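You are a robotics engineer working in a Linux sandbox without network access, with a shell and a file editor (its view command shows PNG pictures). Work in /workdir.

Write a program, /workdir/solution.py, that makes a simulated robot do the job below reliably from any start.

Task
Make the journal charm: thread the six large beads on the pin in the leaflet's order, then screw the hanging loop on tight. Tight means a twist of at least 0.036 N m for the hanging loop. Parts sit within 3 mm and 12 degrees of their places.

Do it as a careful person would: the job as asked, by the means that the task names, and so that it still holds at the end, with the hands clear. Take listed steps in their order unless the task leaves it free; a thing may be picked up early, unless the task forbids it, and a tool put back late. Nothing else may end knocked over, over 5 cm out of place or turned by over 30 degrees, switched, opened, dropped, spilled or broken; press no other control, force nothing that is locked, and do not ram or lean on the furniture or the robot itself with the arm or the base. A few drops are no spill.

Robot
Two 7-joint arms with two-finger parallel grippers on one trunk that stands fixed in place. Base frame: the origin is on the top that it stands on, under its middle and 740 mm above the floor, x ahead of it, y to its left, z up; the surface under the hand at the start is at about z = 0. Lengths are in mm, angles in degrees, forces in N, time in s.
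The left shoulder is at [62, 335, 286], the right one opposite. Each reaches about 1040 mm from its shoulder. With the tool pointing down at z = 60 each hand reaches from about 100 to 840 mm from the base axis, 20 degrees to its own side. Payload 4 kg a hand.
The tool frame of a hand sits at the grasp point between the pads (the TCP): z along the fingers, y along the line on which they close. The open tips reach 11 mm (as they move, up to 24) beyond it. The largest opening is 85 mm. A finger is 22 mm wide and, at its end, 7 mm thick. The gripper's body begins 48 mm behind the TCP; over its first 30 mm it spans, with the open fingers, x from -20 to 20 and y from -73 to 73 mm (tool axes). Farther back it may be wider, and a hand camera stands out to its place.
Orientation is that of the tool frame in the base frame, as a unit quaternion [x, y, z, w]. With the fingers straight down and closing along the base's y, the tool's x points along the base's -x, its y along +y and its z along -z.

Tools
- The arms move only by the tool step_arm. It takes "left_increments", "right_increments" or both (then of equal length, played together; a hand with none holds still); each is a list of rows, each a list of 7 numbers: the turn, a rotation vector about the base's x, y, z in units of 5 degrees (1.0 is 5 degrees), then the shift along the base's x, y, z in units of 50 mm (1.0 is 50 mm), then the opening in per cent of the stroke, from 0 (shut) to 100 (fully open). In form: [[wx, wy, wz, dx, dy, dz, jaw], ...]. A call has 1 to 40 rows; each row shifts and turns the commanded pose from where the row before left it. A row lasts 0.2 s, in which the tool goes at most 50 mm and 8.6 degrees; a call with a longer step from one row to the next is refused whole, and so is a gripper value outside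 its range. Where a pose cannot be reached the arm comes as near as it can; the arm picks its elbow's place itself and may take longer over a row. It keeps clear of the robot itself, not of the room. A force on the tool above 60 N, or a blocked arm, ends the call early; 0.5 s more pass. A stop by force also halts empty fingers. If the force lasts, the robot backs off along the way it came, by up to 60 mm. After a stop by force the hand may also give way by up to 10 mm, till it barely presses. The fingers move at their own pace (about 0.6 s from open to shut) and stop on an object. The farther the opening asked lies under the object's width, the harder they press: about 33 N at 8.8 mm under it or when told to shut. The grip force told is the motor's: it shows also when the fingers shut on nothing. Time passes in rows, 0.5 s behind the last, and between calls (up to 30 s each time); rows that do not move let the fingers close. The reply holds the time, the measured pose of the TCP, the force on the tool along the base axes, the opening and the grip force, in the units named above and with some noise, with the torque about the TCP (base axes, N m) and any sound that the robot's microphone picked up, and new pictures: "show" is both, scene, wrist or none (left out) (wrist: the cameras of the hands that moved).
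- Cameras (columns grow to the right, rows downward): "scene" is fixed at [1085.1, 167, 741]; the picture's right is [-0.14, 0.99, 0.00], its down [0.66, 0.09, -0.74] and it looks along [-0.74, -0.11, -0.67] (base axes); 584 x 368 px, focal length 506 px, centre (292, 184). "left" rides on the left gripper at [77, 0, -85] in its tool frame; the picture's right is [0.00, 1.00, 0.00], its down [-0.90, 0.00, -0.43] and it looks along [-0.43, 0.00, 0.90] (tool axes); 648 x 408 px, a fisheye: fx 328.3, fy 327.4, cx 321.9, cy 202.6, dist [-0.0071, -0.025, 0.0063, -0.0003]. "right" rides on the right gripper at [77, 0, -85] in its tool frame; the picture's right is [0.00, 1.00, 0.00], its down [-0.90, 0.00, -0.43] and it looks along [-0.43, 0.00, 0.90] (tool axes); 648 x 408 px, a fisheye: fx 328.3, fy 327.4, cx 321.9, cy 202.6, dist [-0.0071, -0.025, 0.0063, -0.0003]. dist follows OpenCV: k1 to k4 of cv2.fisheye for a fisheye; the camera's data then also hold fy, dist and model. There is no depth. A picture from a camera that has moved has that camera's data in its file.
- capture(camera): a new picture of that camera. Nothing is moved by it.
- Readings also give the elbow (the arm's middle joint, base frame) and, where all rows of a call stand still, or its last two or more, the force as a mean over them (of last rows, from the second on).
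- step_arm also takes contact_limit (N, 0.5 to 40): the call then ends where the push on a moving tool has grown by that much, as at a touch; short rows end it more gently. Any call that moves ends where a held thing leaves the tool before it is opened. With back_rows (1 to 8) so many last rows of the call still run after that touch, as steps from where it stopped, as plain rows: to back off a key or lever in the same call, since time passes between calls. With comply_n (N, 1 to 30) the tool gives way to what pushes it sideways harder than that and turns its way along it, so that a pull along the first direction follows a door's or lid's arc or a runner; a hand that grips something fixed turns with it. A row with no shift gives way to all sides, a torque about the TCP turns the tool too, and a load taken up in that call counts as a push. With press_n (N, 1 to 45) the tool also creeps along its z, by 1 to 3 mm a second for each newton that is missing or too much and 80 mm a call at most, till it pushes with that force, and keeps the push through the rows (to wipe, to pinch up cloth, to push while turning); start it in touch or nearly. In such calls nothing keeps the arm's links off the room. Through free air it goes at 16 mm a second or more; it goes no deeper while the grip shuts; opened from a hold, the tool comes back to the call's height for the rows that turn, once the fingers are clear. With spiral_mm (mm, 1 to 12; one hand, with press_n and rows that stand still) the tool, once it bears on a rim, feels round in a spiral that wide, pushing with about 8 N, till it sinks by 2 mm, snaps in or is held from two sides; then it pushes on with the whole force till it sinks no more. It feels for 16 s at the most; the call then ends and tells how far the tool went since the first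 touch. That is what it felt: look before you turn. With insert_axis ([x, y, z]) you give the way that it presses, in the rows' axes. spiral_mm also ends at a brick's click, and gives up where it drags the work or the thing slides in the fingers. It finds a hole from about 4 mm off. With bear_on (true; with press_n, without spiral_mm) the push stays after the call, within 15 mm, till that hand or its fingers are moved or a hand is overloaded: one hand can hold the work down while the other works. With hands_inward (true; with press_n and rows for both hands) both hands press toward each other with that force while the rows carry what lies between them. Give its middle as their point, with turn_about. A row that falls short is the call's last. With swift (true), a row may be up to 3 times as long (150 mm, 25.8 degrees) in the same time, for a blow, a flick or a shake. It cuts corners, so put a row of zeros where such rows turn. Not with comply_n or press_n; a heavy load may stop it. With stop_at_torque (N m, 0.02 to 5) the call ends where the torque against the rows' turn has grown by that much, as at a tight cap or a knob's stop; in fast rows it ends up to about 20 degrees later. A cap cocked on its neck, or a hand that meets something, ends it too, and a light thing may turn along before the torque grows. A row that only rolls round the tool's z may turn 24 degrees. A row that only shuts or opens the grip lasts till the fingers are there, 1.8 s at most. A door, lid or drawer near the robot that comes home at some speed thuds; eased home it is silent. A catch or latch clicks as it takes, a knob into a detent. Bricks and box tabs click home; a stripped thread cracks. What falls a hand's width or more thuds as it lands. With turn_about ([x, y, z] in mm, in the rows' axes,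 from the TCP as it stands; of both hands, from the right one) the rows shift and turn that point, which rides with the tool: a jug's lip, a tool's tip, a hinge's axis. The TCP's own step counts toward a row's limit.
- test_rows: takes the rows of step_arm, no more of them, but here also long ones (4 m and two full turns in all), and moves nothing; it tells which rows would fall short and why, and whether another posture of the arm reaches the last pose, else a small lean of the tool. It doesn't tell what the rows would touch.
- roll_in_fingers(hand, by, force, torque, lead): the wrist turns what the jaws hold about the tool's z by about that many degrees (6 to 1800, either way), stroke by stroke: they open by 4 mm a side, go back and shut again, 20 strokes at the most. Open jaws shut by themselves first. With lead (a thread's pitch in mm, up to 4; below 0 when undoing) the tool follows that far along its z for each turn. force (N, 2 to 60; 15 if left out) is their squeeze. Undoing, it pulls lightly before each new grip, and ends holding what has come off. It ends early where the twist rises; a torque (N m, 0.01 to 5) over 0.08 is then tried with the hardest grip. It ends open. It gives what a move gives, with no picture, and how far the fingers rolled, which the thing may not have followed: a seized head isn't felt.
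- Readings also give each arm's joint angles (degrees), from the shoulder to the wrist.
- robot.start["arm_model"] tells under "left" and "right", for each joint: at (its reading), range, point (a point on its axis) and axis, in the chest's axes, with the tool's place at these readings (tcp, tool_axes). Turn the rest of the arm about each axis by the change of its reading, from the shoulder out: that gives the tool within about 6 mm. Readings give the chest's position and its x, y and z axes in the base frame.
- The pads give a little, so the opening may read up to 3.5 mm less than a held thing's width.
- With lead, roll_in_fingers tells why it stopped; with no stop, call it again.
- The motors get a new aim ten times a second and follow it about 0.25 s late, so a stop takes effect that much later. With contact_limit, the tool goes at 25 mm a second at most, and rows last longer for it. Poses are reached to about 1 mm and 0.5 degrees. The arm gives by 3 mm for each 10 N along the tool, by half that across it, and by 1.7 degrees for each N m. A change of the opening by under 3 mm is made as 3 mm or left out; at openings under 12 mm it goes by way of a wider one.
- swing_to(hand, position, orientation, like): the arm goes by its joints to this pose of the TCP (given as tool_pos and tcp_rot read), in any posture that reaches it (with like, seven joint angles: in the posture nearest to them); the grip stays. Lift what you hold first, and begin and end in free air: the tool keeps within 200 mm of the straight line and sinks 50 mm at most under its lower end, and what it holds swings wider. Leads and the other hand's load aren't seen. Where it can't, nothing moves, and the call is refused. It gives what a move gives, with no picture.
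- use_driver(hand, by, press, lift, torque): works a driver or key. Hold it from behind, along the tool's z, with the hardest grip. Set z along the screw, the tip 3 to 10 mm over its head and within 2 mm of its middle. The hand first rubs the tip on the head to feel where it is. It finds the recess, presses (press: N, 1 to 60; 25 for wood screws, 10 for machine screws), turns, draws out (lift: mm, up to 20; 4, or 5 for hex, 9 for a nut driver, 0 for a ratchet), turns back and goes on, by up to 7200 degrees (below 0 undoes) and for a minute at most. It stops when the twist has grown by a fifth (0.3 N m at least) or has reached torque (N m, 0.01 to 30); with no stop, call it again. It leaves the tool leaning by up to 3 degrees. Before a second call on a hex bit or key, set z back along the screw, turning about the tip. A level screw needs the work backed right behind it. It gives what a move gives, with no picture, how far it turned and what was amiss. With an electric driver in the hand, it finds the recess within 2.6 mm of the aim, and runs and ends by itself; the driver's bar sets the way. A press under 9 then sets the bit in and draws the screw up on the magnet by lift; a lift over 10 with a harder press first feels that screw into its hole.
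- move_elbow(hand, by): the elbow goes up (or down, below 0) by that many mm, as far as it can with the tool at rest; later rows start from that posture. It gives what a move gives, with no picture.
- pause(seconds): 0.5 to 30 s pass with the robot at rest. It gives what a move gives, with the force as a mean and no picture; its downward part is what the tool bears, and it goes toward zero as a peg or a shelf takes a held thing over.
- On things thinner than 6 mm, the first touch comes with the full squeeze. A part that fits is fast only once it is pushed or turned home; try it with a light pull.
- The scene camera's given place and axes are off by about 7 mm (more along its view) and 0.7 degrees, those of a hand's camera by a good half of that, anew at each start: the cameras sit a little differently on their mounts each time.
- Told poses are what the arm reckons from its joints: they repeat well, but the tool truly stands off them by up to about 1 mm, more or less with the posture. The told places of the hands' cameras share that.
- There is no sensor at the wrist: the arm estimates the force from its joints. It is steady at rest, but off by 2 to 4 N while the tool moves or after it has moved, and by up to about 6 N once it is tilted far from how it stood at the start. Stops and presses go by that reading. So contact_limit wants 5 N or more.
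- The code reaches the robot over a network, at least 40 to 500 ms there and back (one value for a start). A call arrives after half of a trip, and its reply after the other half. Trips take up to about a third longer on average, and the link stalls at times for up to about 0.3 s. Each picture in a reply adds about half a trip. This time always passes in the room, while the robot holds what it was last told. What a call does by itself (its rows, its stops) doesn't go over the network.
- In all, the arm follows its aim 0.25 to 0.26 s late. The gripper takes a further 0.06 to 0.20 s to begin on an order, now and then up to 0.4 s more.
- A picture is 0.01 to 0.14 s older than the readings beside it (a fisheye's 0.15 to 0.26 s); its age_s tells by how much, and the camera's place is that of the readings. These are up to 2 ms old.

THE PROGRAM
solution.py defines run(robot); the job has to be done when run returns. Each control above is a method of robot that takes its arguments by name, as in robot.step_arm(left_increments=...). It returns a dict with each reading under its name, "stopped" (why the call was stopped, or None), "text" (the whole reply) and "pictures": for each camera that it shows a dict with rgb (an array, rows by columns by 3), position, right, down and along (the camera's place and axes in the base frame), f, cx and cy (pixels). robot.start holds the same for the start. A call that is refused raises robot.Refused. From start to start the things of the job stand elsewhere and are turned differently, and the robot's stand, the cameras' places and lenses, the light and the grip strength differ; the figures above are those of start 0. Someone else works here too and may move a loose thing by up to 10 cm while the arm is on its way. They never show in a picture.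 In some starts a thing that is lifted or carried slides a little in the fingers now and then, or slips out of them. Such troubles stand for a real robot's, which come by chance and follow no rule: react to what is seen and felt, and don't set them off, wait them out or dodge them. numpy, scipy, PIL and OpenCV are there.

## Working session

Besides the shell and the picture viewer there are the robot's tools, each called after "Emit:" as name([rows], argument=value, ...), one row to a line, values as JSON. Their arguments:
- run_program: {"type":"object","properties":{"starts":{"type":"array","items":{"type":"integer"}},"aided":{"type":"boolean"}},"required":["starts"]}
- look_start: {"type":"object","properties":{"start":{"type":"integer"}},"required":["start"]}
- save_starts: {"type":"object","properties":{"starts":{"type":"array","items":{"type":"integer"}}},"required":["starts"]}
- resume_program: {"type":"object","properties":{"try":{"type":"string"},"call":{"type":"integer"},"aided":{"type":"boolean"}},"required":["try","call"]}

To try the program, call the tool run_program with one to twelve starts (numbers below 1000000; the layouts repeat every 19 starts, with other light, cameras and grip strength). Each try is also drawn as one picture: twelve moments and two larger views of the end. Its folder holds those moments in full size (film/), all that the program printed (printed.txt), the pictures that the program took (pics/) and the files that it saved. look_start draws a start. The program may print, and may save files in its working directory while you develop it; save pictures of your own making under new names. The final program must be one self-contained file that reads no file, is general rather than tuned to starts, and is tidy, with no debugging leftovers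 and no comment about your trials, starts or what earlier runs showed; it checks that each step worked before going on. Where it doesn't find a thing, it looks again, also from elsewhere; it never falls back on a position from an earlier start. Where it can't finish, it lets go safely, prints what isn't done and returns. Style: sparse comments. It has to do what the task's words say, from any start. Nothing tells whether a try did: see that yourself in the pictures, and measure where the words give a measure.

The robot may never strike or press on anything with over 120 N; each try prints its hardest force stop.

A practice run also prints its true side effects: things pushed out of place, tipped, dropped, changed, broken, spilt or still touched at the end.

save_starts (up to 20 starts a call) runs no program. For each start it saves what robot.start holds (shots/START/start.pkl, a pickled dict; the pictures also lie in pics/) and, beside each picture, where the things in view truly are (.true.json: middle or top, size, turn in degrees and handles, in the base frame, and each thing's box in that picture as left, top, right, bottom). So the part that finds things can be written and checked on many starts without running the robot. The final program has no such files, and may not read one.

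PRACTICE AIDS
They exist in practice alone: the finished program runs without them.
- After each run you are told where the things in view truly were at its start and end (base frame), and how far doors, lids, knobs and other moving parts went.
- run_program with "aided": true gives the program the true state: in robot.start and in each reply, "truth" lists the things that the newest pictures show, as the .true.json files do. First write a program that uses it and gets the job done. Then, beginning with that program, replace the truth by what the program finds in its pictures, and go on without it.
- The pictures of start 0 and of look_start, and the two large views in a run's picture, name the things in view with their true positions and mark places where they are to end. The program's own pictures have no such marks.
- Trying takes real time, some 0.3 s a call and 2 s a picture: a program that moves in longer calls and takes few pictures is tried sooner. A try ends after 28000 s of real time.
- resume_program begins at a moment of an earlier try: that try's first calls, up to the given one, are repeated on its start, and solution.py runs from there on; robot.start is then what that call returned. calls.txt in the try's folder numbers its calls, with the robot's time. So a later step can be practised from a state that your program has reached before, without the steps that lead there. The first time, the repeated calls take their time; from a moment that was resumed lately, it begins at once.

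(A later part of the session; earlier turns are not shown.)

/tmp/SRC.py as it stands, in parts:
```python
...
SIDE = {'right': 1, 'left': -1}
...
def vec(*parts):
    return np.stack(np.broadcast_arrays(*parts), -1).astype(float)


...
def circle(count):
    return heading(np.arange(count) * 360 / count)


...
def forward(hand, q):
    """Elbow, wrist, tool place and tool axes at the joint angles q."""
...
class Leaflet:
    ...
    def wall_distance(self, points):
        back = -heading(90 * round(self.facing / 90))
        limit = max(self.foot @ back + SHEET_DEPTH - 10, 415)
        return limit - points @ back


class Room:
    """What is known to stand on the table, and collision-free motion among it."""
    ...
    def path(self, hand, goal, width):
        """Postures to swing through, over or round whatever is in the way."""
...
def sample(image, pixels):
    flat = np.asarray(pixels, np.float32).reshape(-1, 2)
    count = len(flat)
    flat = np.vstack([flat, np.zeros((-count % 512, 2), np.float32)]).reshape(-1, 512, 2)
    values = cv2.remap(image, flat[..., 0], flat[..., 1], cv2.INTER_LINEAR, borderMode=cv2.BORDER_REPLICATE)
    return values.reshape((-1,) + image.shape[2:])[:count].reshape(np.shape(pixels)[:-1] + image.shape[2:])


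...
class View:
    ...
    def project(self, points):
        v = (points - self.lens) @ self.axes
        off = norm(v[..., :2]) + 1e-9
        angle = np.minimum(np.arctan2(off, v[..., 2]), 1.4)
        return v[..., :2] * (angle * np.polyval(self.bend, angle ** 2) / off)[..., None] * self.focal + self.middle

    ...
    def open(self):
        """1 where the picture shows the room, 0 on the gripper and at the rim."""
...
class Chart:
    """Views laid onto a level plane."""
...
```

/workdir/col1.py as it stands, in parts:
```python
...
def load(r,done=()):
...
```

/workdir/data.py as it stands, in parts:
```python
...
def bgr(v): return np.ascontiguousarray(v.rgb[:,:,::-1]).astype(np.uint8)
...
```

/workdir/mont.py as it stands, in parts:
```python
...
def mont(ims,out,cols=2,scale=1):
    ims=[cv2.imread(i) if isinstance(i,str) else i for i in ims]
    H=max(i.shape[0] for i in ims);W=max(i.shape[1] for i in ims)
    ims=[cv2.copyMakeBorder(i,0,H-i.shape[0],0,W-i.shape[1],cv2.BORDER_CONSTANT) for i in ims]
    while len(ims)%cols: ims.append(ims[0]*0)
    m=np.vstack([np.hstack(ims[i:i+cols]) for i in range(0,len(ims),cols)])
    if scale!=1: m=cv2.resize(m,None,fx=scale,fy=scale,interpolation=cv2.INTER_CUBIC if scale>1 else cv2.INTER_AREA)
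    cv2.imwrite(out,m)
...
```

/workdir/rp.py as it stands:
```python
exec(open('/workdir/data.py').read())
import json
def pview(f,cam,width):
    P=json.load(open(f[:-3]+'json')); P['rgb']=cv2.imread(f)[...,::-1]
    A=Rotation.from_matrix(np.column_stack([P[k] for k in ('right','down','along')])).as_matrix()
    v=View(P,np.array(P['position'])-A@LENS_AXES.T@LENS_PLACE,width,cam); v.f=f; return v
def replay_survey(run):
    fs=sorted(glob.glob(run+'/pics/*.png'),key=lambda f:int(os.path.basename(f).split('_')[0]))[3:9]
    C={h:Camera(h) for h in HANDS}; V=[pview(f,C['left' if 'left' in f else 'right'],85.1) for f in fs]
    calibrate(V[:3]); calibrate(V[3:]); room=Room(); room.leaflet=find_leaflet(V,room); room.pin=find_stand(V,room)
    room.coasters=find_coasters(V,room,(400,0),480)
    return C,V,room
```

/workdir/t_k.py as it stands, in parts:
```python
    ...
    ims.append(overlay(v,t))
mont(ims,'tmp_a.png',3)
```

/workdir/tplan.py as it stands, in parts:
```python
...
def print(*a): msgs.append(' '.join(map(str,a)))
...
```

Emit:
run_program(starts=[200,212,213,214,215,216,217,218,219,220,221,222])

```text
start 200: the program ran to its end; ended at 618 s after 211 calls; force stops 0; side effects: none; picture: runs/031_start200/film.png
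truly, at the start (base frame, mm): large black bead middle [472.0, 137.0, 5.0], turned -47.0 degrees; large teal bead middle [517.0, 153.0, 13.0], turned 33.0 degrees; large cream bead middle [566.0, 29.0, 8.0], turned -50.0 degrees; large red bead middle [559.0, -14.0, 8.0], turned -27.0 degrees; large blue bead middle [523.0, -119.0, 6.0], turned -169.0 degrees; large yellow bead middle [361.0, -75.0, 6.0], turned -171.0 degrees; hanging loop middle [709.0, -97.0, 6.0], turned -142.0 degrees; leaflet middle [468.0, -297.0, 133.0], turned 177.0 degrees; charm pin middle [500.0, 45.0, 67.0], turned 180.0 degrees; small teal bead middle [370.0, 20.0, 11.0], turned 180.0 degrees; small red bead middle [559.0, 192.0, 11.0], turned 177.0 degrees; cork coaster middle [335.0, 45.0, 3.0], turned 180.0 degrees; cork coaster middle [597.0, 160.0, 3.0], turned 177.0 degrees
truly, at the end (base frame, mm): large black bead middle [500.0, 45.0, 46.0], turned -60.0 degrees; large teal bead middle [500.0, 45.0, 57.0], turned 12.0 degrees; large cream bead middle [500.0, 45.0, 72.0], turned -54.0 degrees; large red bead middle [500.0, 45.0, 88.0], turned -25.0 degrees; large blue bead middle [500.0, 45.0, 101.0], turned -158.0 degrees; large yellow bead middle [500.0, 45.0, 113.0], turned -156.0 degrees; hanging loop middle [500.0, 45.0, 130.0], turned 22.0 degrees
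order: black bead, teal bead, cream bead, red bead, blue bead, yellow bead
black bead is on the pin
teal bead is on the pin
cream bead is on the pin
red bead is on the pin
blue bead is on the pin
yellow bead is on the pin
hanging loop is on the pin
hanging loop is tight

start 212: the program ran to its end; ended at 706 s after 238 calls; force stops 0; side effects: none; picture: runs/031_start212/film.png
truly, at the start (base frame, mm): large black bead middle [443.0, 162.0, 8.0], turned 93.0 degrees; large teal bead middle [547.0, -75.0, 7.0], turned -160.0 degrees; large cream bead middle [531.0, 137.0, 8.0], turned -151.0 degrees; large red bead middle [798.0, 116.0, 8.0], turned -50.0 degrees; large blue bead middle [487.0, 189.0, 6.0], turned 19.0 degrees; large yellow bead middle [458.0, -82.0, 6.0], turned 173.0 degrees; hanging loop middle [419.0, -17.0, 6.0], turned -70.0 degrees; leaflet middle [434.0, -227.0, 133.0], turned -180.0 degrees; cork coaster middle [348.0, 145.0, 3.0], turned 160.0 degrees; charm pin middle [500.0, 45.0, 67.0], turned 180.0 degrees; small teal bead middle [373.0, 110.0, 11.0], turned 160.0 degrees
truly, at the end (base frame, mm): large black bead middle [500.0, 45.0, 46.0], turned -19.0 degrees; large teal bead middle [500.0, 45.0, 57.0], turned -145.0 degrees; large cream bead middle [500.0, 45.0, 72.0], turned -145.0 degrees; large red bead middle [500.0, 45.0, 88.0], turned 162.0 degrees; large blue bead middle [500.0, 45.0, 101.0], turned 6.0 degrees; large yellow bead middle [500.0, 45.0, 113.0], turned -175.0 degrees; hanging loop middle [500.0, 45.0, 130.0], turned -29.0 degrees
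order: black bead, teal bead, cream bead, red bead, blue bead, yellow bead
black bead is on the pin
teal bead is on the pin
cream bead is on the pin
red bead is on the pin
blue bead is on the pin
yellow bead is on the pin
hanging loop is on the pin
hanging loop is tight

start 213: the program ran to its end; ended at 598 s after 213 calls; force stops 0; side effects: none; picture: runs/031_start213/film.png
truly, at the start (base frame, mm): large black bead middle [478.0, -99.0, 5.0], turned 7.0 degrees; large teal bead middle [519.0, -47.0, 7.0], turned 84.0 degrees; large cream bead middle [265.0, -109.0, 8.0], turned -129.0 degrees; large red bead middle [489.0, 194.0, 8.0], turned -119.0 degrees; large blue bead middle [522.0, 154.0, 6.0], turned 26.0 degrees; large yellow bead middle [576.0, 4.0, 6.0], turned -166.0 degrees; hanging loop middle [711.0, 105.0, 12.0], turned -137.0 degrees; leaflet middle [505.0, -331.0, 133.0], turned 175.0 degrees; charm pin middle [500.0, 45.0, 67.0], turned 180.0 degrees; small teal bead middle [370.0, 20.0, 11.0], turned -180.0 degrees; cork coaster middle [335.0, 45.0, 3.0], turned -180.0 degrees; cork coaster middle [660.0, 115.0, 3.0], turned -174.0 degrees
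truly, at the end (base frame, mm): large black bead middle [500.0, 45.0, 46.0], turned 31.0 degrees; large teal bead middle [500.0, 45.0, 57.0], turned 77.0 degrees; large cream bead middle [500.0, 45.0, 72.0], turned -100.0 degrees; large red bead middle [500.0, 45.0, 88.0], turned -134.0 degrees; large blue bead middle [500.0, 45.0, 101.0], turned 15.0 degrees; large yellow bead middle [500.0, 45.0, 113.0], turned -165.0 degrees; hanging loop middle [500.0, 45.0, 130.0], turned -32.0 degrees
order: black bead, teal bead, cream bead, red bead, blue bead, yellow bead
black bead is on the pin
teal bead is on the pin
cream bead is on the pin
red bead is on the pin
blue bead is on the pin
yellow bead is on the pin
hanging loop is on the pin
hanging loop is tight

start 214: the program ran to its end; ended at 670 s after 231 calls; force stops 0; side effects: none; picture: runs/031_start214/film.png
truly, at the start (base frame, mm): large black bead middle [188.0, -124.0, 11.0], turned 148.0 degrees; large teal bead middle [58.0, 150.0, 7.0], turned 30.0 degrees; large cream bead middle [305.0, -217.0, 8.0], turned 65.0 degrees; large red bead middle [366.0, 196.0, 8.0], turned 105.0 degrees; large blue bead middle [414.0, -84.0, 6.0], turned -63.0 degrees; large yellow bead middle [4.0, 211.0, 6.0], turned -125.0 degrees; hanging loop middle [346.0, 294.0, 6.0], turned 110.0 degrees; glue stick middle [600.0, -430.0, 49.0], turned -90.0 degrees; leaflet middle [593.0, -14.0, 133.0], turned -84.0 degrees; charm pin middle [205.0, 100.0, 67.0], turned -90.0 degrees; cork coaster middle [205.0, 265.0, 3.0], turned -90.0 degrees; small red bead middle [175.0, 225.0, 11.0], turned -90.0 degrees
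truly, at the end (base frame, mm): large black bead middle [205.0, 100.0, 46.0], turned 161.0 degrees; large teal bead middle [205.0, 100.0, 57.0], turned 15.0 degrees; large cream bead middle [205.0, 100.0, 72.0], turned 71.0 degrees; large red bead middle [205.0, 100.0, 88.0], turned 74.0 degrees; large blue bead middle [205.0, 100.0, 101.0], turned -79.0 degrees; large yellow bead middle [205.0, 100.0, 113.0], turned -163.0 degrees; hanging loop middle [205.0, 100.0, 130.0], turned 151.0 degrees
order: black bead, teal bead, cream bead, red bead, blue bead, yellow bead
black bead is on the pin
teal bead is on the pin
  the cream bead has moved
cream bead is on the pin
red bead is on the pin
blue bead is on the pin
yellow bead is on the pin
hanging loop is on the pin
hanging loop is tight

start 215: the program ran to its end; ended at 711 s after 240 calls; force stops 0; side effects: none; picture: runs/031_start215/film.png
truly, at the start (base frame, mm): large black bead middle [178.0, -280.0, 11.0], turned 43.0 degrees; large teal bead middle [269.0, -140.0, 7.0], turned 140.0 degrees; large cream bead middle [411.0, -162.0, 8.0], turned 44.0 degrees; large red bead middle [149.0, -28.0, 8.0], turned -118.0 degrees; large blue bead middle [331.0, -32.0, 6.0], turned -116.0 degrees; large yellow bead middle [378.0, 49.0, 6.0], turned 78.0 degrees; hanging loop middle [325.0, -86.0, 6.0], turned 142.0 degrees; leaflet middle [631.0, 72.0, 133.0], turned -94.0 degrees; glue stick middle [650.0, -580.0, 49.0], turned -90.0 degrees; small teal bead middle [295.0, -239.0, 11.0], turned -114.0 degrees; cork coaster middle [258.0, -260.0, 3.0], turned -114.0 degrees; charm pin middle [255.0, -50.0, 67.0], turned -90.0 degrees; small red bead middle [225.0, 75.0,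 11.0], turned -90.0 degrees; cork coaster middle [255.0, 115.0, 3.0], turned -90.0 degrees
truly, at the end (base frame, mm): large black bead middle [255.0, -50.0, 46.0], turned 54.0 degrees; large teal bead middle [255.0, -50.0, 57.0], turned 138.0 degrees; large cream bead middle [255.0, -50.0, 72.0], turned 48.0 degrees; large red bead middle [255.0, -50.0, 88.0], turned -102.0 degrees; large blue bead middle [255.0, -50.0, 101.0], turned -132.0 degrees; large yellow bead middle [255.0, -50.0, 113.0], turned 59.0 degrees; hanging loop middle [255.0, -50.0, 130.0], turned -94.0 degrees
order: black bead, teal bead, cream bead, red bead, blue bead, yellow bead
black bead is on the pin
teal bead is on the pin
cream bead is on the pin
red bead is on the pin
blue bead is on the pin
yellow bead is on the pin
hanging loop is on the pin
hanging loop is tight

start 216: the program ran to its end; ended at 606 s after 211 calls; force stops 0; side effects: none; picture: runs/031_start216/film.png
truly, at the start (base frame, mm): large black bead middle [389.0, 207.0, 5.0], turned -31.0 degrees; large teal bead middle [445.0, -72.0, 7.0], turned -139.0 degrees; large cream bead middle [266.0, -85.0, 8.0], turned -137.0 degrees; large red bead middle [461.0, 144.0, 8.0], turned -88.0 degrees; large blue bead middle [564.0, -117.0, 6.0], turned 1.0 degrees; large yellow bead middle [565.0, 186.0, 6.0], turned 15.0 degrees; hanging loop middle [521.0, -135.0, 6.0], turned 102.0 degrees; charm pin middle [500.0, 45.0, 67.0], turned 180.0 degrees; small red bead middle [625.0, 75.0, 11.0], turned 180.0 degrees; small teal bead middle [370.0, 20.0, 11.0], turned 180.0 degrees; leaflet middle [460.0, -298.0, 133.0], turned -171.0 degrees; cork coaster middle [665.0, 45.0, 3.0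], turned 180.0 degrees; cork coaster middle [335.0, 45.0, 3.0], turned 180.0 degrees
truly, at the end (base frame, mm): large black bead middle [500.0, 45.0, 46.0], turned -43.0 degrees; large teal bead middle [500.0, 45.0, 57.0], turned -112.0 degrees; large cream bead middle [500.0, 45.0, 72.0], turned -109.0 degrees; large red bead middle [500.0, 45.0, 88.0], turned -103.0 degrees; large blue bead middle [500.0, 45.0, 101.0], turned 7.0 degrees; large yellow bead middle [500.0, 45.0, 113.0], turned -3.0 degrees; hanging loop middle [500.0, 45.0, 130.0], turned -11.0 degrees
order: black bead, teal bead, cream bead, red bead, blue bead, yellow bead
black bead is on the pin
teal bead is on the pin
cream bead is on the pin
red bead is on the pin
blue bead is on the pin
yellow bead is on the pin
hanging loop is on the pin
hanging loop is tight

start 217: the program ran to its end; ended at 663 s after 233 calls; force stops 0; side effects: none; picture: runs/031_start217/film.png
truly, at the start (base frame, mm): large black bead middle [324.0, -182.0, 11.0], turned -94.0 degrees; large teal bead middle [389.0, -18.0, 7.0], turned 80.0 degrees; large cream bead middle [391.0, -90.0, 8.0], turned -104.0 degrees; large red bead middle [265.0, 219.0, 14.0], turned 65.0 degrees; large blue bead middle [163.0, 16.0, 6.0], turned -18.0 degrees; large yellow bead middle [232.0, -81.0, 12.0], turned -93.0 degrees; hanging loop middle [120.0, 50.0, 6.0], turned 121.0 degrees; leaflet middle [541.0, 115.0, 133.0], turned -90.0 degrees; cork coaster middle [296.0, 163.0, 3.0], turned -82.0 degrees; small red bead middle [271.0, 120.0, 11.0], turned -82.0 degrees; charm pin middle [255.0, 0.0, 67.0], turned -90.0 degrees; small teal bead middle [288.0, -113.0, 11.0], turned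 -88.0 degrees; cork coaster middle [264.0, -149.0, 3.0], turned -88.0 degrees; glue stick middle [650.0, -530.0, 49.0], turned -90.0 degrees
truly, at the end (base frame, mm): large black bead middle [255.0, 0.0, 46.0], turned -93.0 degrees; large teal bead middle [255.0, 0.0, 57.0], turned 65.0 degrees; large cream bead middle [255.0, 0.0, 72.0], turned -102.0 degrees; large red bead middle [255.0, 0.0, 88.0], turned 55.0 degrees; large blue bead middle [255.0, 0.0, 101.0], turned -21.0 degrees; large yellow bead middle [255.0, 0.0, 113.0], turned -95.0 degrees; hanging loop middle [255.0, 0.0, 130.0], turned 152.0 degrees
order: black bead, teal bead, cream bead, red bead, blue bead, yellow bead
black bead is on the pin
teal bead is on the pin
cream bead is on the pin
red bead is on the pin
blue bead is on the pin
yellow bead is on the pin
hanging loop is on the pin
hanging loop is tight

start 218: the program ran to its end; ended at 651 s after 219 calls; force stops 0; side effects: none; picture: runs/031_start218/film.png
truly, at the start (base frame, mm): large black bead middle [524.0, -41.0, 5.0], turned -48.0 degrees; large teal bead middle [567.0, -9.0, 7.0], turned 96.0 degrees; large cream bead middle [432.0, -15.0, 8.0], turned 94.0 degrees; large red bead middle [691.0, 125.0, 14.0], turned -40.0 degrees; large blue bead middle [328.0, 223.0, 6.0], turned 171.0 degrees; large yellow bead middle [509.0, 119.0, 6.0], turned -179.0 degrees; hanging loop middle [299.0, 24.0, 12.0], turned 43.0 degrees; leaflet middle [514.0, -270.0, 133.0], turned 174.0 degrees; small teal bead middle [350.0, -25.0, 11.0], turned -153.0 degrees; charm pin middle [500.0, 45.0, 67.0], turned 180.0 degrees; cork coaster middle [307.0, -19.0, 3.0], turned -153.0 degrees; small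 red bead middle [649.0, 177.0, 11.0], turned 170.0 degrees; cork coaster middle [683.0, 141.0, 3.0], turned 170.0 degrees
truly, at the end (base frame, mm): large black bead middle [500.0, 45.0, 46.0], turned -51.0 degrees; large teal bead middle [500.0, 45.0, 57.0], turned 97.0 degrees; large cream bead middle [500.0, 45.0, 72.0], turned 105.0 degrees; large red bead middle [500.0, 45.0, 88.0], turned -53.0 degrees; large blue bead middle [500.0, 45.0, 101.0], turned 148.0 degrees; large yellow bead middle [500.0, 45.0, 113.0], turned 177.0 degrees; hanging loop middle [500.0, 45.0, 130.0], turned 34.0 degrees
order: black bead, teal bead, cream bead, red bead, blue bead, yellow bead
black bead is on the pin
  the teal bead has moved
teal bead is on the pin
cream bead is on the pin
red bead is on the pin
blue bead is on the pin
yellow bead is on the pin
hanging loop is on the pin
hanging loop is tight

start 219: the program ran to its end; ended at 607 s after 211 calls; force stops 0; side effects: none; picture: runs/031_start219/film.png
truly, at the start (base frame, mm): large black bead middle [472.0, 137.0, 5.0], turned -47.0 degrees; large teal bead middle [517.0, 153.0, 13.0], turned 33.0 degrees; large cream bead middle [566.0, 29.0, 8.0], turned -50.0 degrees; large red bead middle [559.0, -14.0, 8.0], turned -27.0 degrees; large blue bead middle [523.0, -119.0, 6.0], turned -169.0 degrees; large yellow bead middle [361.0, -75.0, 6.0], turned -171.0 degrees; hanging loop middle [709.0, -97.0, 6.0], turned -142.0 degrees; leaflet middle [468.0, -297.0, 133.0], turned 177.0 degrees; charm pin middle [500.0, 45.0, 67.0], turned 180.0 degrees; small red bead middle [559.0, 192.0, 11.0], turned 177.0 degrees; cork coaster middle [335.0, 45.0, 3.0], turned 180.0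 degrees; small teal bead middle [370.0, 20.0, 11.0], turned 180.0 degrees; cork coaster middle [597.0, 160.0, 3.0], turned 177.0 degrees
truly, at the end (base frame, mm): large black bead middle [500.0, 45.0, 46.0], turned -49.0 degrees; large teal bead middle [500.0, 45.0, 57.0], turned 21.0 degrees; large cream bead middle [500.0, 45.0, 72.0], turned -48.0 degrees; large red bead middle [500.0, 45.0, 88.0], turned -27.0 degrees; large blue bead middle [500.0, 45.0, 101.0], turned -153.0 degrees; large yellow bead middle [500.0, 45.0, 113.0], turned -159.0 degrees; hanging loop middle [500.0, 45.0, 130.0], turned 23.0 degrees
order: black bead, teal bead, cream bead, red bead, blue bead, yellow bead
black bead is on the pin
teal bead is on the pin
cream bead is on the pin
red bead is on the pin
blue bead is on the pin
yellow bead is on the pin
hanging loop is on the pin
hanging loop is tight

start 220: the program ran to its end; ended at 615 s after 215 calls; force stops 0; side effects: none; picture: runs/031_start220/film.png
truly, at the start (base frame, mm): large black bead middle [330.0, -94.0, 5.0], turned 92.0 degrees; large teal bead middle [276.0, 83.0, 13.0], turned 42.0 degrees; large cream bead middle [241.0, 49.0, 14.0], turned -159.0 degrees; large red bead middle [463.0, -15.0, 8.0], turned 83.0 degrees; large blue bead middle [569.0, 163.0, 6.0], turned 39.0 degrees; large yellow bead middle [522.0, -133.0, 6.0], turned -11.0 degrees; hanging loop middle [784.0, 85.0, 6.0], turned -146.0 degrees; leaflet middle [544.0, -313.0, 133.0], turned 172.0 degrees; charm pin middle [500.0, 45.0, 67.0], turned 180.0 degrees; small teal bead middle [322.0, 28.0, 11.0], turned 166.0 degrees; cork coaster middle [294.0, 60.0, 3.0], turned 166.0 degrees; small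 red bead middle [625.0, 75.0, 11.0], turned 180.0 degrees; cork coaster middle [665.0, 45.0, 3.0], turned 180.0 degrees
truly, at the end (base frame, mm): large black bead middle [500.0, 45.0, 46.0], turned 119.0 degrees; large teal bead middle [500.0, 45.0, 57.0], turned 63.0 degrees; large cream bead middle [500.0, 45.0, 72.0], turned -150.0 degrees; large red bead middle [500.0, 45.0, 88.0], turned 74.0 degrees; large blue bead middle [500.0, 45.0, 101.0], turned 25.0 degrees; large yellow bead middle [500.0, 45.0, 113.0], turned -6.0 degrees; hanging loop middle [500.0, 45.0, 130.0], turned -100.0 degrees
order: black bead, teal bead, cream bead, red bead, blue bead, yellow bead
black bead is on the pin
teal bead is on the pin
  the cream bead has moved
cream bead is on the pin
red bead is on the pin
blue bead is on the pin
yellow bead is on the pin
hanging loop is on the pin
hanging loop is tight

start 221: the program ran to its end; ended at 744 s after 247 calls; force stops 0; side effects: none; picture: runs/031_start221/film.png
truly, at the start (base frame, mm): large black bead middle [122.0, 80.0, 5.0], turned -81.0 degrees; large teal bead middle [373.0, -24.0, 7.0], turned -95.0 degrees; large cream bead middle [273.0, -137.0, 8.0], turned -167.0 degrees; large red bead middle [286.0, 155.0, 8.0], turned 61.0 degrees; large blue bead middle [135.0, 188.0, 6.0], turned 167.0 degrees; large yellow bead middle [125.0, 124.0, 6.0], turned 21.0 degrees; hanging loop middle [407.0, 278.0, 6.0], turned -22.0 degrees; leaflet middle [515.0, 22.0, 133.0], turned -95.0 degrees; thread spool middle [600.0, 680.0, 22.0], turned -90.0 degrees; small teal bead middle [230.0, 20.0, 11.0], turned -90.0 degrees; cork coaster middle [205.0, -15.0, 3.0], turned -90.0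 degrees; charm pin middle [205.0, 150.0, 67.0], turned -90.0 degrees
truly, at the end (base frame, mm): large black bead middle [205.0, 150.0, 46.0], turned -96.0 degrees; large teal bead middle [205.0, 150.0, 57.0], turned -71.0 degrees; large cream bead middle [205.0, 150.0, 72.0], turned -139.0 degrees; large red bead middle [205.0, 150.0, 88.0], turned 62.0 degrees; large blue bead middle [205.0, 150.0, 101.0], turned 156.0 degrees; large yellow bead middle [205.0, 150.0, 113.0], turned 5.0 degrees; hanging loop middle [205.0, 150.0, 130.0], turned -77.0 degrees
order: black bead, teal bead, cream bead, red bead, blue bead, yellow bead
black bead is on the pin
teal bead is on the pin
cream bead is on the pin
red bead is on the pin
blue bead is on the pin
yellow bead is on the pin
hanging loop is on the pin
hanging loop is tight

start 222: the program ran to its end; ended at 658 s after 219 calls; force stops 0; side effects: none; picture: runs/031_start222/film.png
truly, at the start (base frame, mm): large black bead middle [367.0, -46.0, 5.0], turned -129.0 degrees; large teal bead middle [542.0, -125.0, 7.0], turned 168.0 degrees; large cream bead middle [492.0, -86.0, 8.0], turned -147.0 degrees; large red bead middle [576.0, 226.0, 14.0], turned -116.0 degrees; large blue bead middle [461.0, -2.0, 6.0], turned -84.0 degrees; large yellow bead middle [437.0, -72.0, 6.0], turned 113.0 degrees; hanging loop middle [546.0, 10.0, 6.0], turned -113.0 degrees; leaflet middle [565.0, -268.0, 133.0], turned -179.0 degrees; charm pin middle [450.0, 95.0, 67.0], turned 180.0 degrees; small teal bead middle [320.0, 70.0, 11.0], turned -180.0 degrees; cork coaster middle [285.0, 95.0, 3.0], turned -180.0 degrees; small red bead middle [559.0, 191.0, 11.0], turned 175.0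 degrees; cork coaster middle [597.0, 158.0, 3.0], turned 175.0 degrees
truly, at the end (base frame, mm): large black bead middle [450.0, 95.0, 46.0], turned -118.0 degrees; large teal bead middle [450.0, 95.0, 57.0], turned -176.0 degrees; large cream bead middle [450.0, 95.0, 72.0], turned -131.0 degrees; large red bead middle [450.0, 95.0, 88.0], turned -132.0 degrees; large blue bead middle [450.0, 95.0, 101.0], turned -68.0 degrees; large yellow bead middle [450.0, 95.0, 113.0], turned 120.0 degrees; hanging loop middle [450.0, 95.0, 130.0], turned 26.0 degrees
order: black bead, teal bead, cream bead, red bead, blue bead, yellow bead
black bead is on the pin
teal bead is on the pin
cream bead is on the pin
red bead is on the pin
blue bead is on the pin
  the yellow bead has moved
yellow bead is on the pin
hanging loop is on the pin
  stopped (right hand): the arm was blocked (upper arm on something outside); the commanded pose is now the measured one
hanging loop is tight
```

```bash
cd /workdir; cat runs/031_start222/printed.txt; tail -42 runs/031_start222/calls.txt | tr '\n' ';'; echo; ls runs/031_start222/film; ls runs/031_start222/pics | grep png | sort -n | tail -12; grep -l "blocked" runs/*/printed.txt runs/*/log.txt
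```

```text
order: black bead, teal bead, cream bead, red bead, blue bead, yellow bead
black bead is on the pin
teal bead is on the pin
cream bead is on the pin
red bead is on the pin
blue bead is on the pin
  the yellow bead has moved
yellow bead is on the pin
hanging loop is on the pin
  stopped (right hand): the arm was blocked (upper arm on something outside); the commanded pose is now the measured one
hanging loop is tight
178 383.5 s step_arm;179 385.2 s step_arm;180 386.3 s step_arm;181 387.8 s step_arm;182 389.7 s step_arm;183 392.7 s swing_to;184 395.7 s swing_to;185 398.6 s swing_to;186 401.5 s swing_to;187 403.2 s swing_to;188 404.9 s step_arm;189 406.8 s step_arm;190 408.8 s step_arm;191 411.5 s step_arm;192 412.9 s step_arm;193 414.0 s step_arm;194 415.1 s step_arm;195 418.4 s swing_to;196 421.4 s swing_to;197 424.3 s swing_to;198 427.3 s swing_to;199 429.0 s swing_to;200 434.0 s swing_to;201 435.5 s step_arm;202 438.6 s step_arm;203 439.5 s step_arm;204 472.8 s roll_in_fingers;205 473.8 s step_arm;206 507.7 s roll_in_fingers;207 508.6 s step_arm;208 549.8 s roll_in_fingers;209 550.8 s step_arm;210 584.5 s roll_in_fingers;211 585.5 s step_arm;212 634.9 s roll_in_fingers;213 635.8 s step_arm;214 647.1 s roll_in_fingers;215 648.5 s step_arm;216 649.6 s step_arm;217 650.7 s step_arm;218 654.4 s swing_to;219 657.9 s swing_to;
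00_0s.png
01_41s.png
02_69s.png
03_102s.png
04_128s.png
05_165s.png
06_196s.png
07_250s.png
08_311s.png
09_386s.png
10_508s.png
11_658s.png
187_left.png
192_left.png
193_left.png
194_left.png
200_left.png
204_left.png
211_right.png
214_right.png
223_right.png
224_right.png
230_right.png
259_right.png
runs/002_start0/printed.txt
runs/031_start222/printed.txt
```

View /workdir/runs/031_start222/film.png

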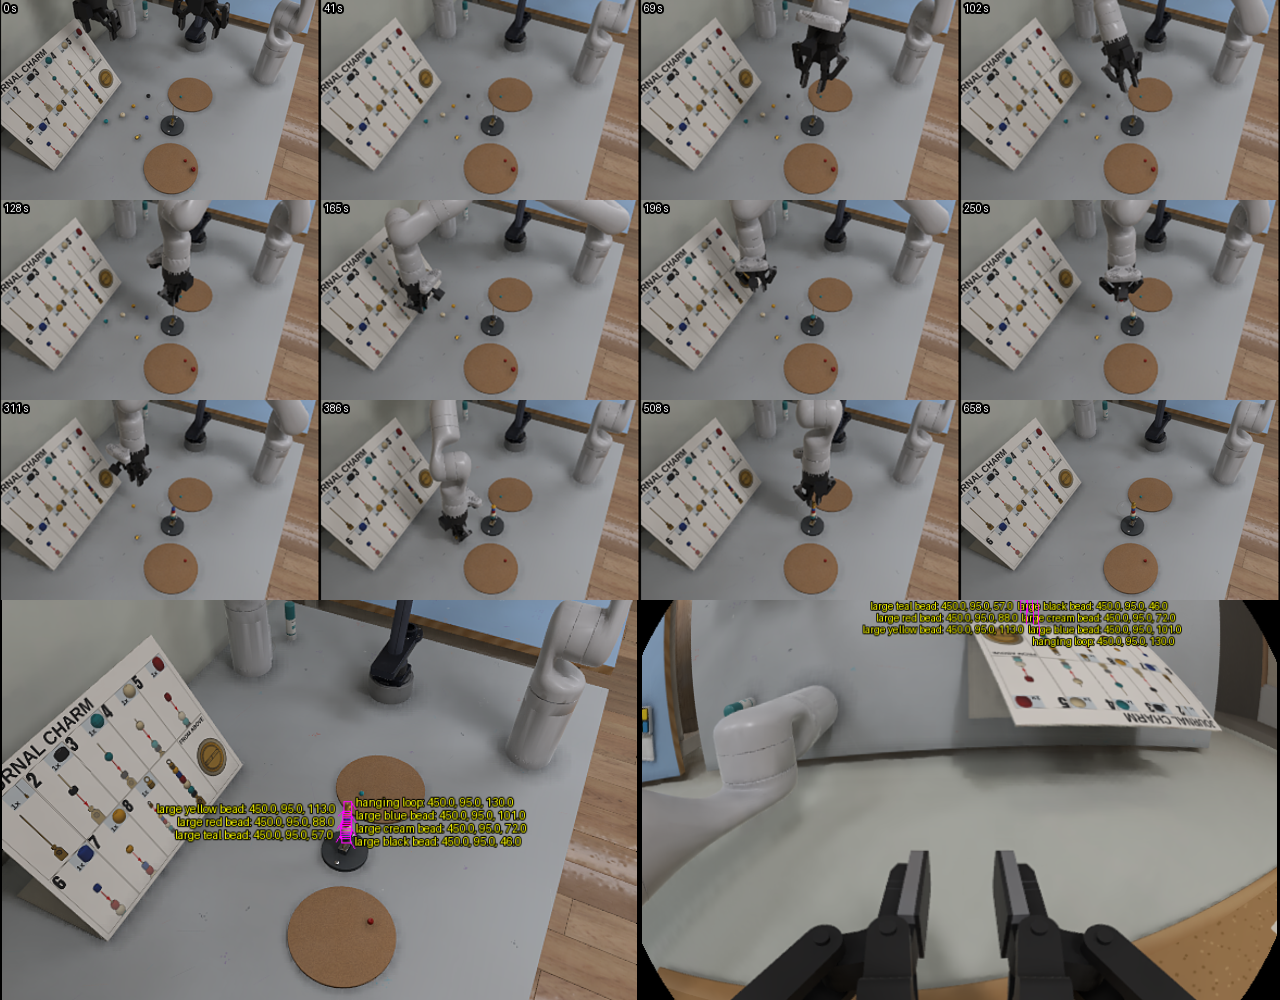

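```bash
cd /workdir; cp solution.py final_v4.py; cp -r src src_v4; cat > solution.py <<'E'
def run(robot):
    for k in ('time','stopped','right_joint angles','right_elbow','right_tool_pos','right_force','left_joint angles'):
        print(k, robot.start.get(k))
E
grep -n "blocked" -B3 -A3 runs/002_start0/printed.txt | cut -c1-220 | head -30; cat runs/031_start222/pics/230_right.json
```

```text
42-dict_keys(['stopped', 'text', 'taken', 'truth', 'pictures'])
43-taken
44-[563.2, -64.5, 31.8] [539. -65.   6.]
45:stopped stopped in row 5 (right hand): the arm was blocked (upper arm on something outside); the commanded pose is now the measured one
46:stopped stopped in row 1 (right hand): the arm was blocked (upper arm on something outside); the commanded pose is now the measured one
47-[495.3, 164.5, 30.3] [470. 165.   5.]
48-[532.5, 205.4, 160.8] [593. 248.   7.]
49-[457.5, -97.7, 40.1] [428. -99.   8.]
{"position": [349.8, 123.1, 256.1], "right": [-0.262, -0.9651, 0.002], "down": [-0.4152, 0.1108, -0.903], "along": [0.8712, -0.2375, -0.4298], "f": 328.3, "cx": 321.9, "cy": 202.6, "fy": 327.4, "dist": [-0.0071, -0.025, 0.0063, -0.0003], "model": "fisheye", "age_s": 0.253}
```

Emit:
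resume_program(try="runs/031_start222", call=199)

```text
start 222: the program ran to its end; ended at 429 s after 0 calls; force stops 0; side effects: none; picture: runs/032_start222/film.png
truly, at the start (base frame, mm): large black bead middle [367.0, -46.0, 5.0], turned -129.0 degrees; large teal bead middle [542.0, -125.0, 7.0], turned 168.0 degrees; large cream bead middle [492.0, -86.0, 8.0], turned -147.0 degrees; large red bead middle [576.0, 226.0, 14.0], turned -116.0 degrees; large blue bead middle [461.0, -2.0, 6.0], turned -84.0 degrees; large yellow bead middle [437.0, -72.0, 6.0], turned 113.0 degrees; hanging loop middle [546.0, 10.0, 6.0], turned -113.0 degrees; leaflet middle [565.0, -268.0, 133.0], turned -179.0 degrees; charm pin middle [450.0, 95.0, 67.0], turned 180.0 degrees; small teal bead middle [320.0, 70.0, 11.0], turned -180.0 degrees; cork coaster middle [285.0, 95.0, 3.0], turned -180.0 degrees; small red bead middle [559.0, 191.0, 11.0], turned 175.0 degrees; cork coaster middle [597.0, 158.0, 3.0], turned 175.0 degrees
truly, at the end (base frame, mm): large black bead middle [450.0, 95.0, 46.0], turned -119.0 degrees; large teal bead middle [450.0, 95.0, 57.0], turned -176.0 degrees; large cream bead middle [450.0, 95.0, 72.0], turned -130.0 degrees; large red bead middle [450.0, 95.0, 88.0], turned -131.0 degrees; large blue bead middle [450.0, 95.0, 101.0], turned -67.0 degrees; large yellow bead middle [450.0, 95.0, 113.0], turned 122.0 degrees; hanging loop middle [450.0, 95.0, 133.0], turned 77.0 degrees
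time 429.0
stopped stopped (right hand): the arm was blocked (upper arm on something outside); the commanded pose is now the measured one
right_joint angles [20.7, -6.9, 7.3, 82.5, -14.0, 77.7, 79.5]
right_elbow [16.0, -352.8, 704.2]
right_tool_pos [425.4, -169.6, 514.3]
right_force [-0.4, -2.4, 0.5]
left_joint angles [0.3, -20.1, 0.5, 80.1, 0.0, 109.9, 90.1]
```

Emit:
resume_program(try="runs/031_start222", call=198)

```text
start 222: the program ran to its end; ended at 427 s after 0 calls; force stops 0; side effects: none; picture: runs/033_start222/film.png
truly, at the start (base frame, mm): large black bead middle [367.0, -46.0, 5.0], turned -129.0 degrees; large teal bead middle [542.0, -125.0, 7.0], turned 168.0 degrees; large cream bead middle [492.0, -86.0, 8.0], turned -147.0 degrees; large red bead middle [576.0, 226.0, 14.0], turned -116.0 degrees; large blue bead middle [461.0, -2.0, 6.0], turned -84.0 degrees; large yellow bead middle [437.0, -72.0, 6.0], turned 113.0 degrees; hanging loop middle [546.0, 10.0, 6.0], turned -113.0 degrees; leaflet middle [565.0, -268.0, 133.0], turned -179.0 degrees; charm pin middle [450.0, 95.0, 67.0], turned 180.0 degrees; small teal bead middle [320.0, 70.0, 11.0], turned -180.0 degrees; cork coaster middle [285.0, 95.0, 3.0], turned -180.0 degrees; small red bead middle [559.0, 191.0, 11.0], turned 175.0 degrees; cork coaster middle [597.0, 158.0, 3.0], turned 175.0 degrees
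truly, at the end (base frame, mm): large black bead middle [450.0, 95.0, 46.0], turned -119.0 degrees; large teal bead middle [450.0, 95.0, 57.0], turned -176.0 degrees; large cream bead middle [450.0, 95.0, 72.0], turned -130.0 degrees; large red bead middle [450.0, 95.0, 88.0], turned -131.0 degrees; large blue bead middle [450.0, 95.0, 101.0], turned -67.0 degrees; large yellow bead middle [450.0, 95.0, 113.0], turned 122.0 degrees; hanging loop middle [450.0, 95.0, 133.0], turned 77.0 degrees
time 427.3
stopped None
right_joint angles [24.0, -3.2, 7.4, 82.1, -18.8, 69.4, 76.9]
right_elbow [41.0, -343.8, 706.2]
right_tool_pos [460.8, -113.1, 519.1]
right_force [-1.0, -1.9, -1.1]
left_joint angles [0.3, -20.1, 0.6, 80.1, 0.0, 109.9, 90.1]
```

```bash
cd /workdir; cp final_v4.py solution.py; ls runs/032_start222 runs/032_start222/film; cat > t_l.py <<'E'
exec(open('rp.py').read())
C,V,room=replay_survey('runs/031_start222')
print(room.leaflet)
fs=sorted(glob.glob('runs/031_start222/pics/*.png'),key=lambda f:int(os.path.basename(f).split('_')[0]))
W=V+[pview(f,C['left' if 'left' in f else 'right'],85) for f in fs[9:10]]
ims=[]
for v in W:
    im=bgr(v)
    for y,c in ((-400,(0,0,255)),(-415,(0,255,0)),(-430,(255,0,0))):
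        for p in v.project(vec(np.arange(-200,1100,40),y,0)): cv2.circle(im,(int(p[0]),int(p[1])),1,c,-1)
    ims.append(im)
mont([ims[i] for i in (0,1,2,6)],'tmp_a.png',2,1.3)
E
python t_l.py
```

```text
runs/032_start222:
calls.txt
film
film.png
printed.txt
solution.py

runs/032_start222/film:
00_0s.png
01_27s.png
02_64s.png
03_83s.png
04_114s.png
05_136s.png
06_174s.png
07_207s.png
08_263s.png
09_311s.png
10_386s.png
11_429s.png
Leaflet(foot=array([ 563.54, -170.23,    0.  ]), facing=np.float64(90.5))
```

View /workdir/tmp_a.png

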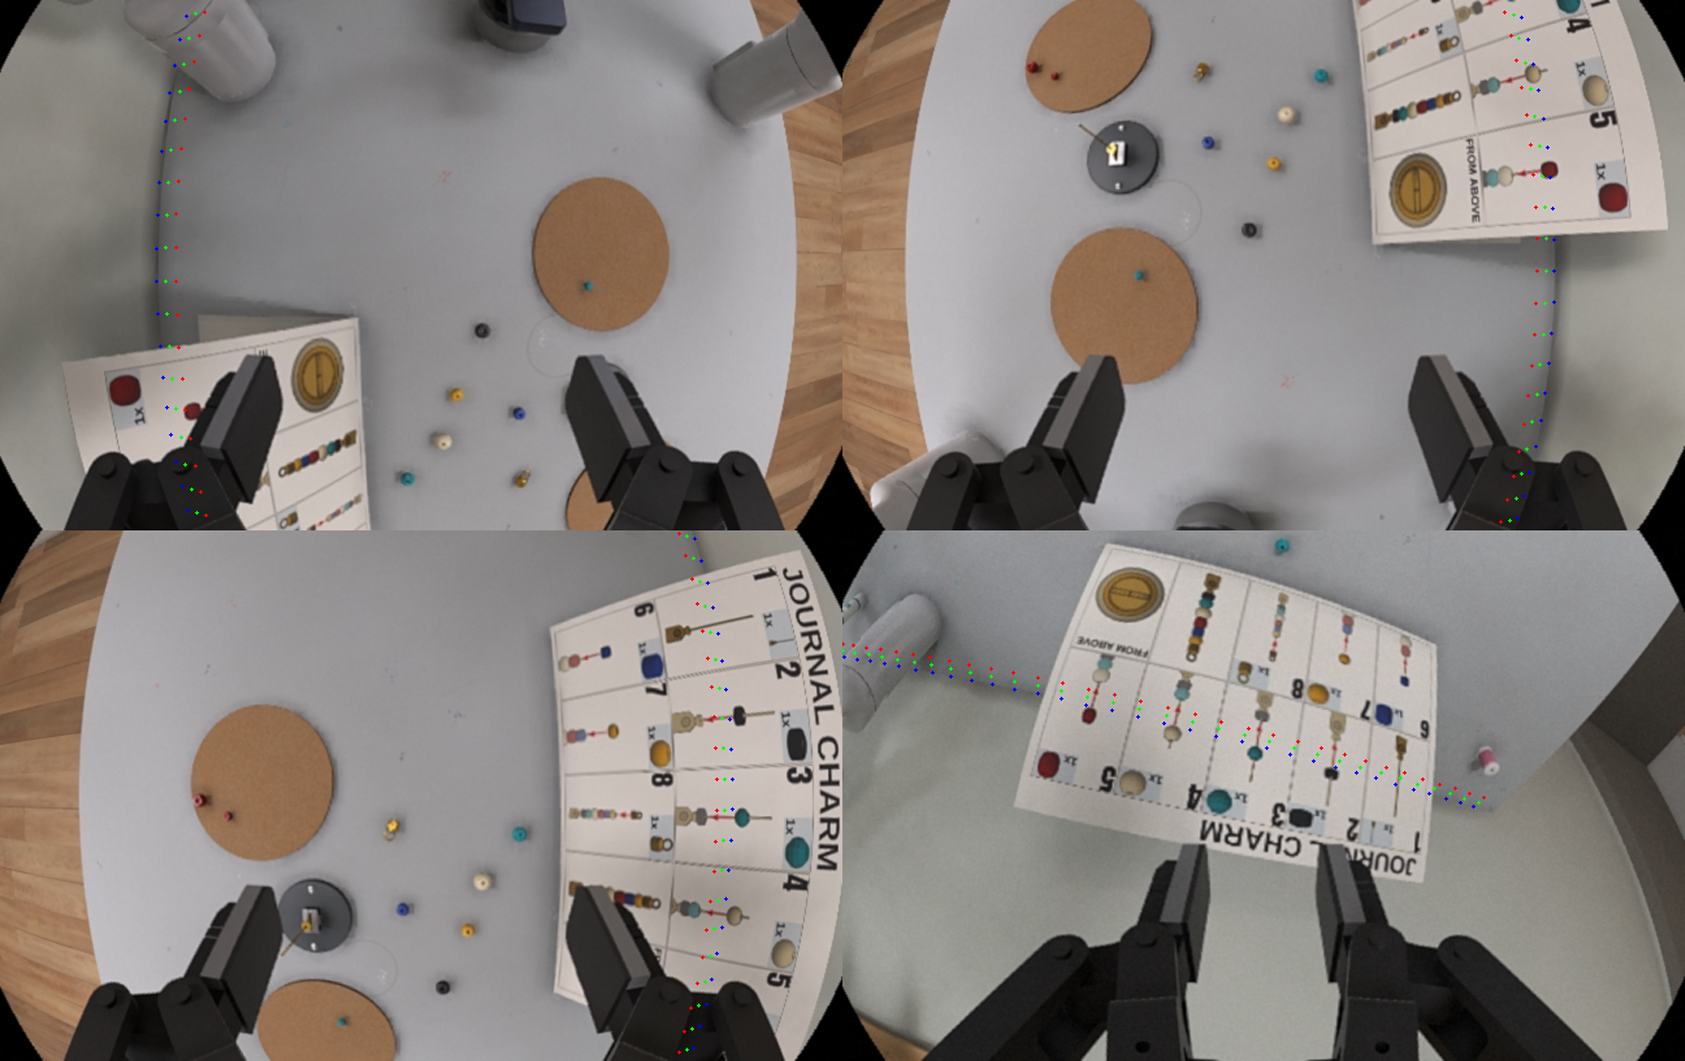

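```bash
cd /workdir; cat > t_m.py <<'E'
exec(open('rp.py').read())
rows=[]; ims=[]
seen=set()
for run in sorted(glob.glob('runs/029_*')+glob.glob('runs/031_*')):
    s=int(run.split('start')[1])%19
    if s in seen: continue
    seen.add(s)
    C,V,room=replay_survey(run)
    c=Chart(V,Room(),(350,0),760,4,0.)
    seenw=sum(w for _,w in c.layers); acc=0
    for v,(_,w) in zip(V,c.layers): acc=acc+sample(v.rgb,v.project(c.points))*w[...,None]
    im=np.ascontiguousarray((acc/(seenw[...,None]+1e-6))[::-1,::-1,::-1]).astype(np.uint8)
    px=lambda x,y:(int(im.shape[1]-1-(y+760)/4),int(im.shape[0]-1-(x-350+760)/4))
    f=90*round(room.leaflet.facing/90); lim=float(room.leaflet.wall_distance(np.zeros(3)))
    if f==90:
        for y,col in((-430,(0,0,255)),(-480,(0,255,0))):
            for x in range(-300,1100,60): cv2.circle(im,px(x,y),1,col,-1)
    else:
        for y in range(-700,700,60): cv2.circle(im,px(lim,y),1,(0,0,255),-1)
    cv2.putText(im,'%d: pin %d,%d lim %d'%(s,*room.pin,lim),(4,14),0,.5,(0,255,255),1); ims.append((s,im))
mont([i for _,i in sorted(ims,key=lambda t:t[0])],'tmp_a.png',5)
Q=[]
for f in glob.glob('runs/02[78]_*/v*.pkl'):
    d=pickle.load(open(f,'rb')); Q.append(np.r_[SIDE[d['hand']],d['q']])
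Q=np.array(Q); print(len(Q),'q3 pct',np.percentile(abs(Q[:,3]),[50,90,99,100]))
E=forward('right',Q[Q[:,0]==1,1:])[0]; print('right elbow y min',np.sort(E[:,1])[:8],'x min',E[:,0].min())
E
python t_m.py
```

```text
1464 q3 pct [ 1.3   3.4   8.84 96.8 ]
right elbow y min [-346.44 -343.81 -341.71 -341.69 -341.01 -340.51 -340.47 -340.43] x min -56.97039717708451
```

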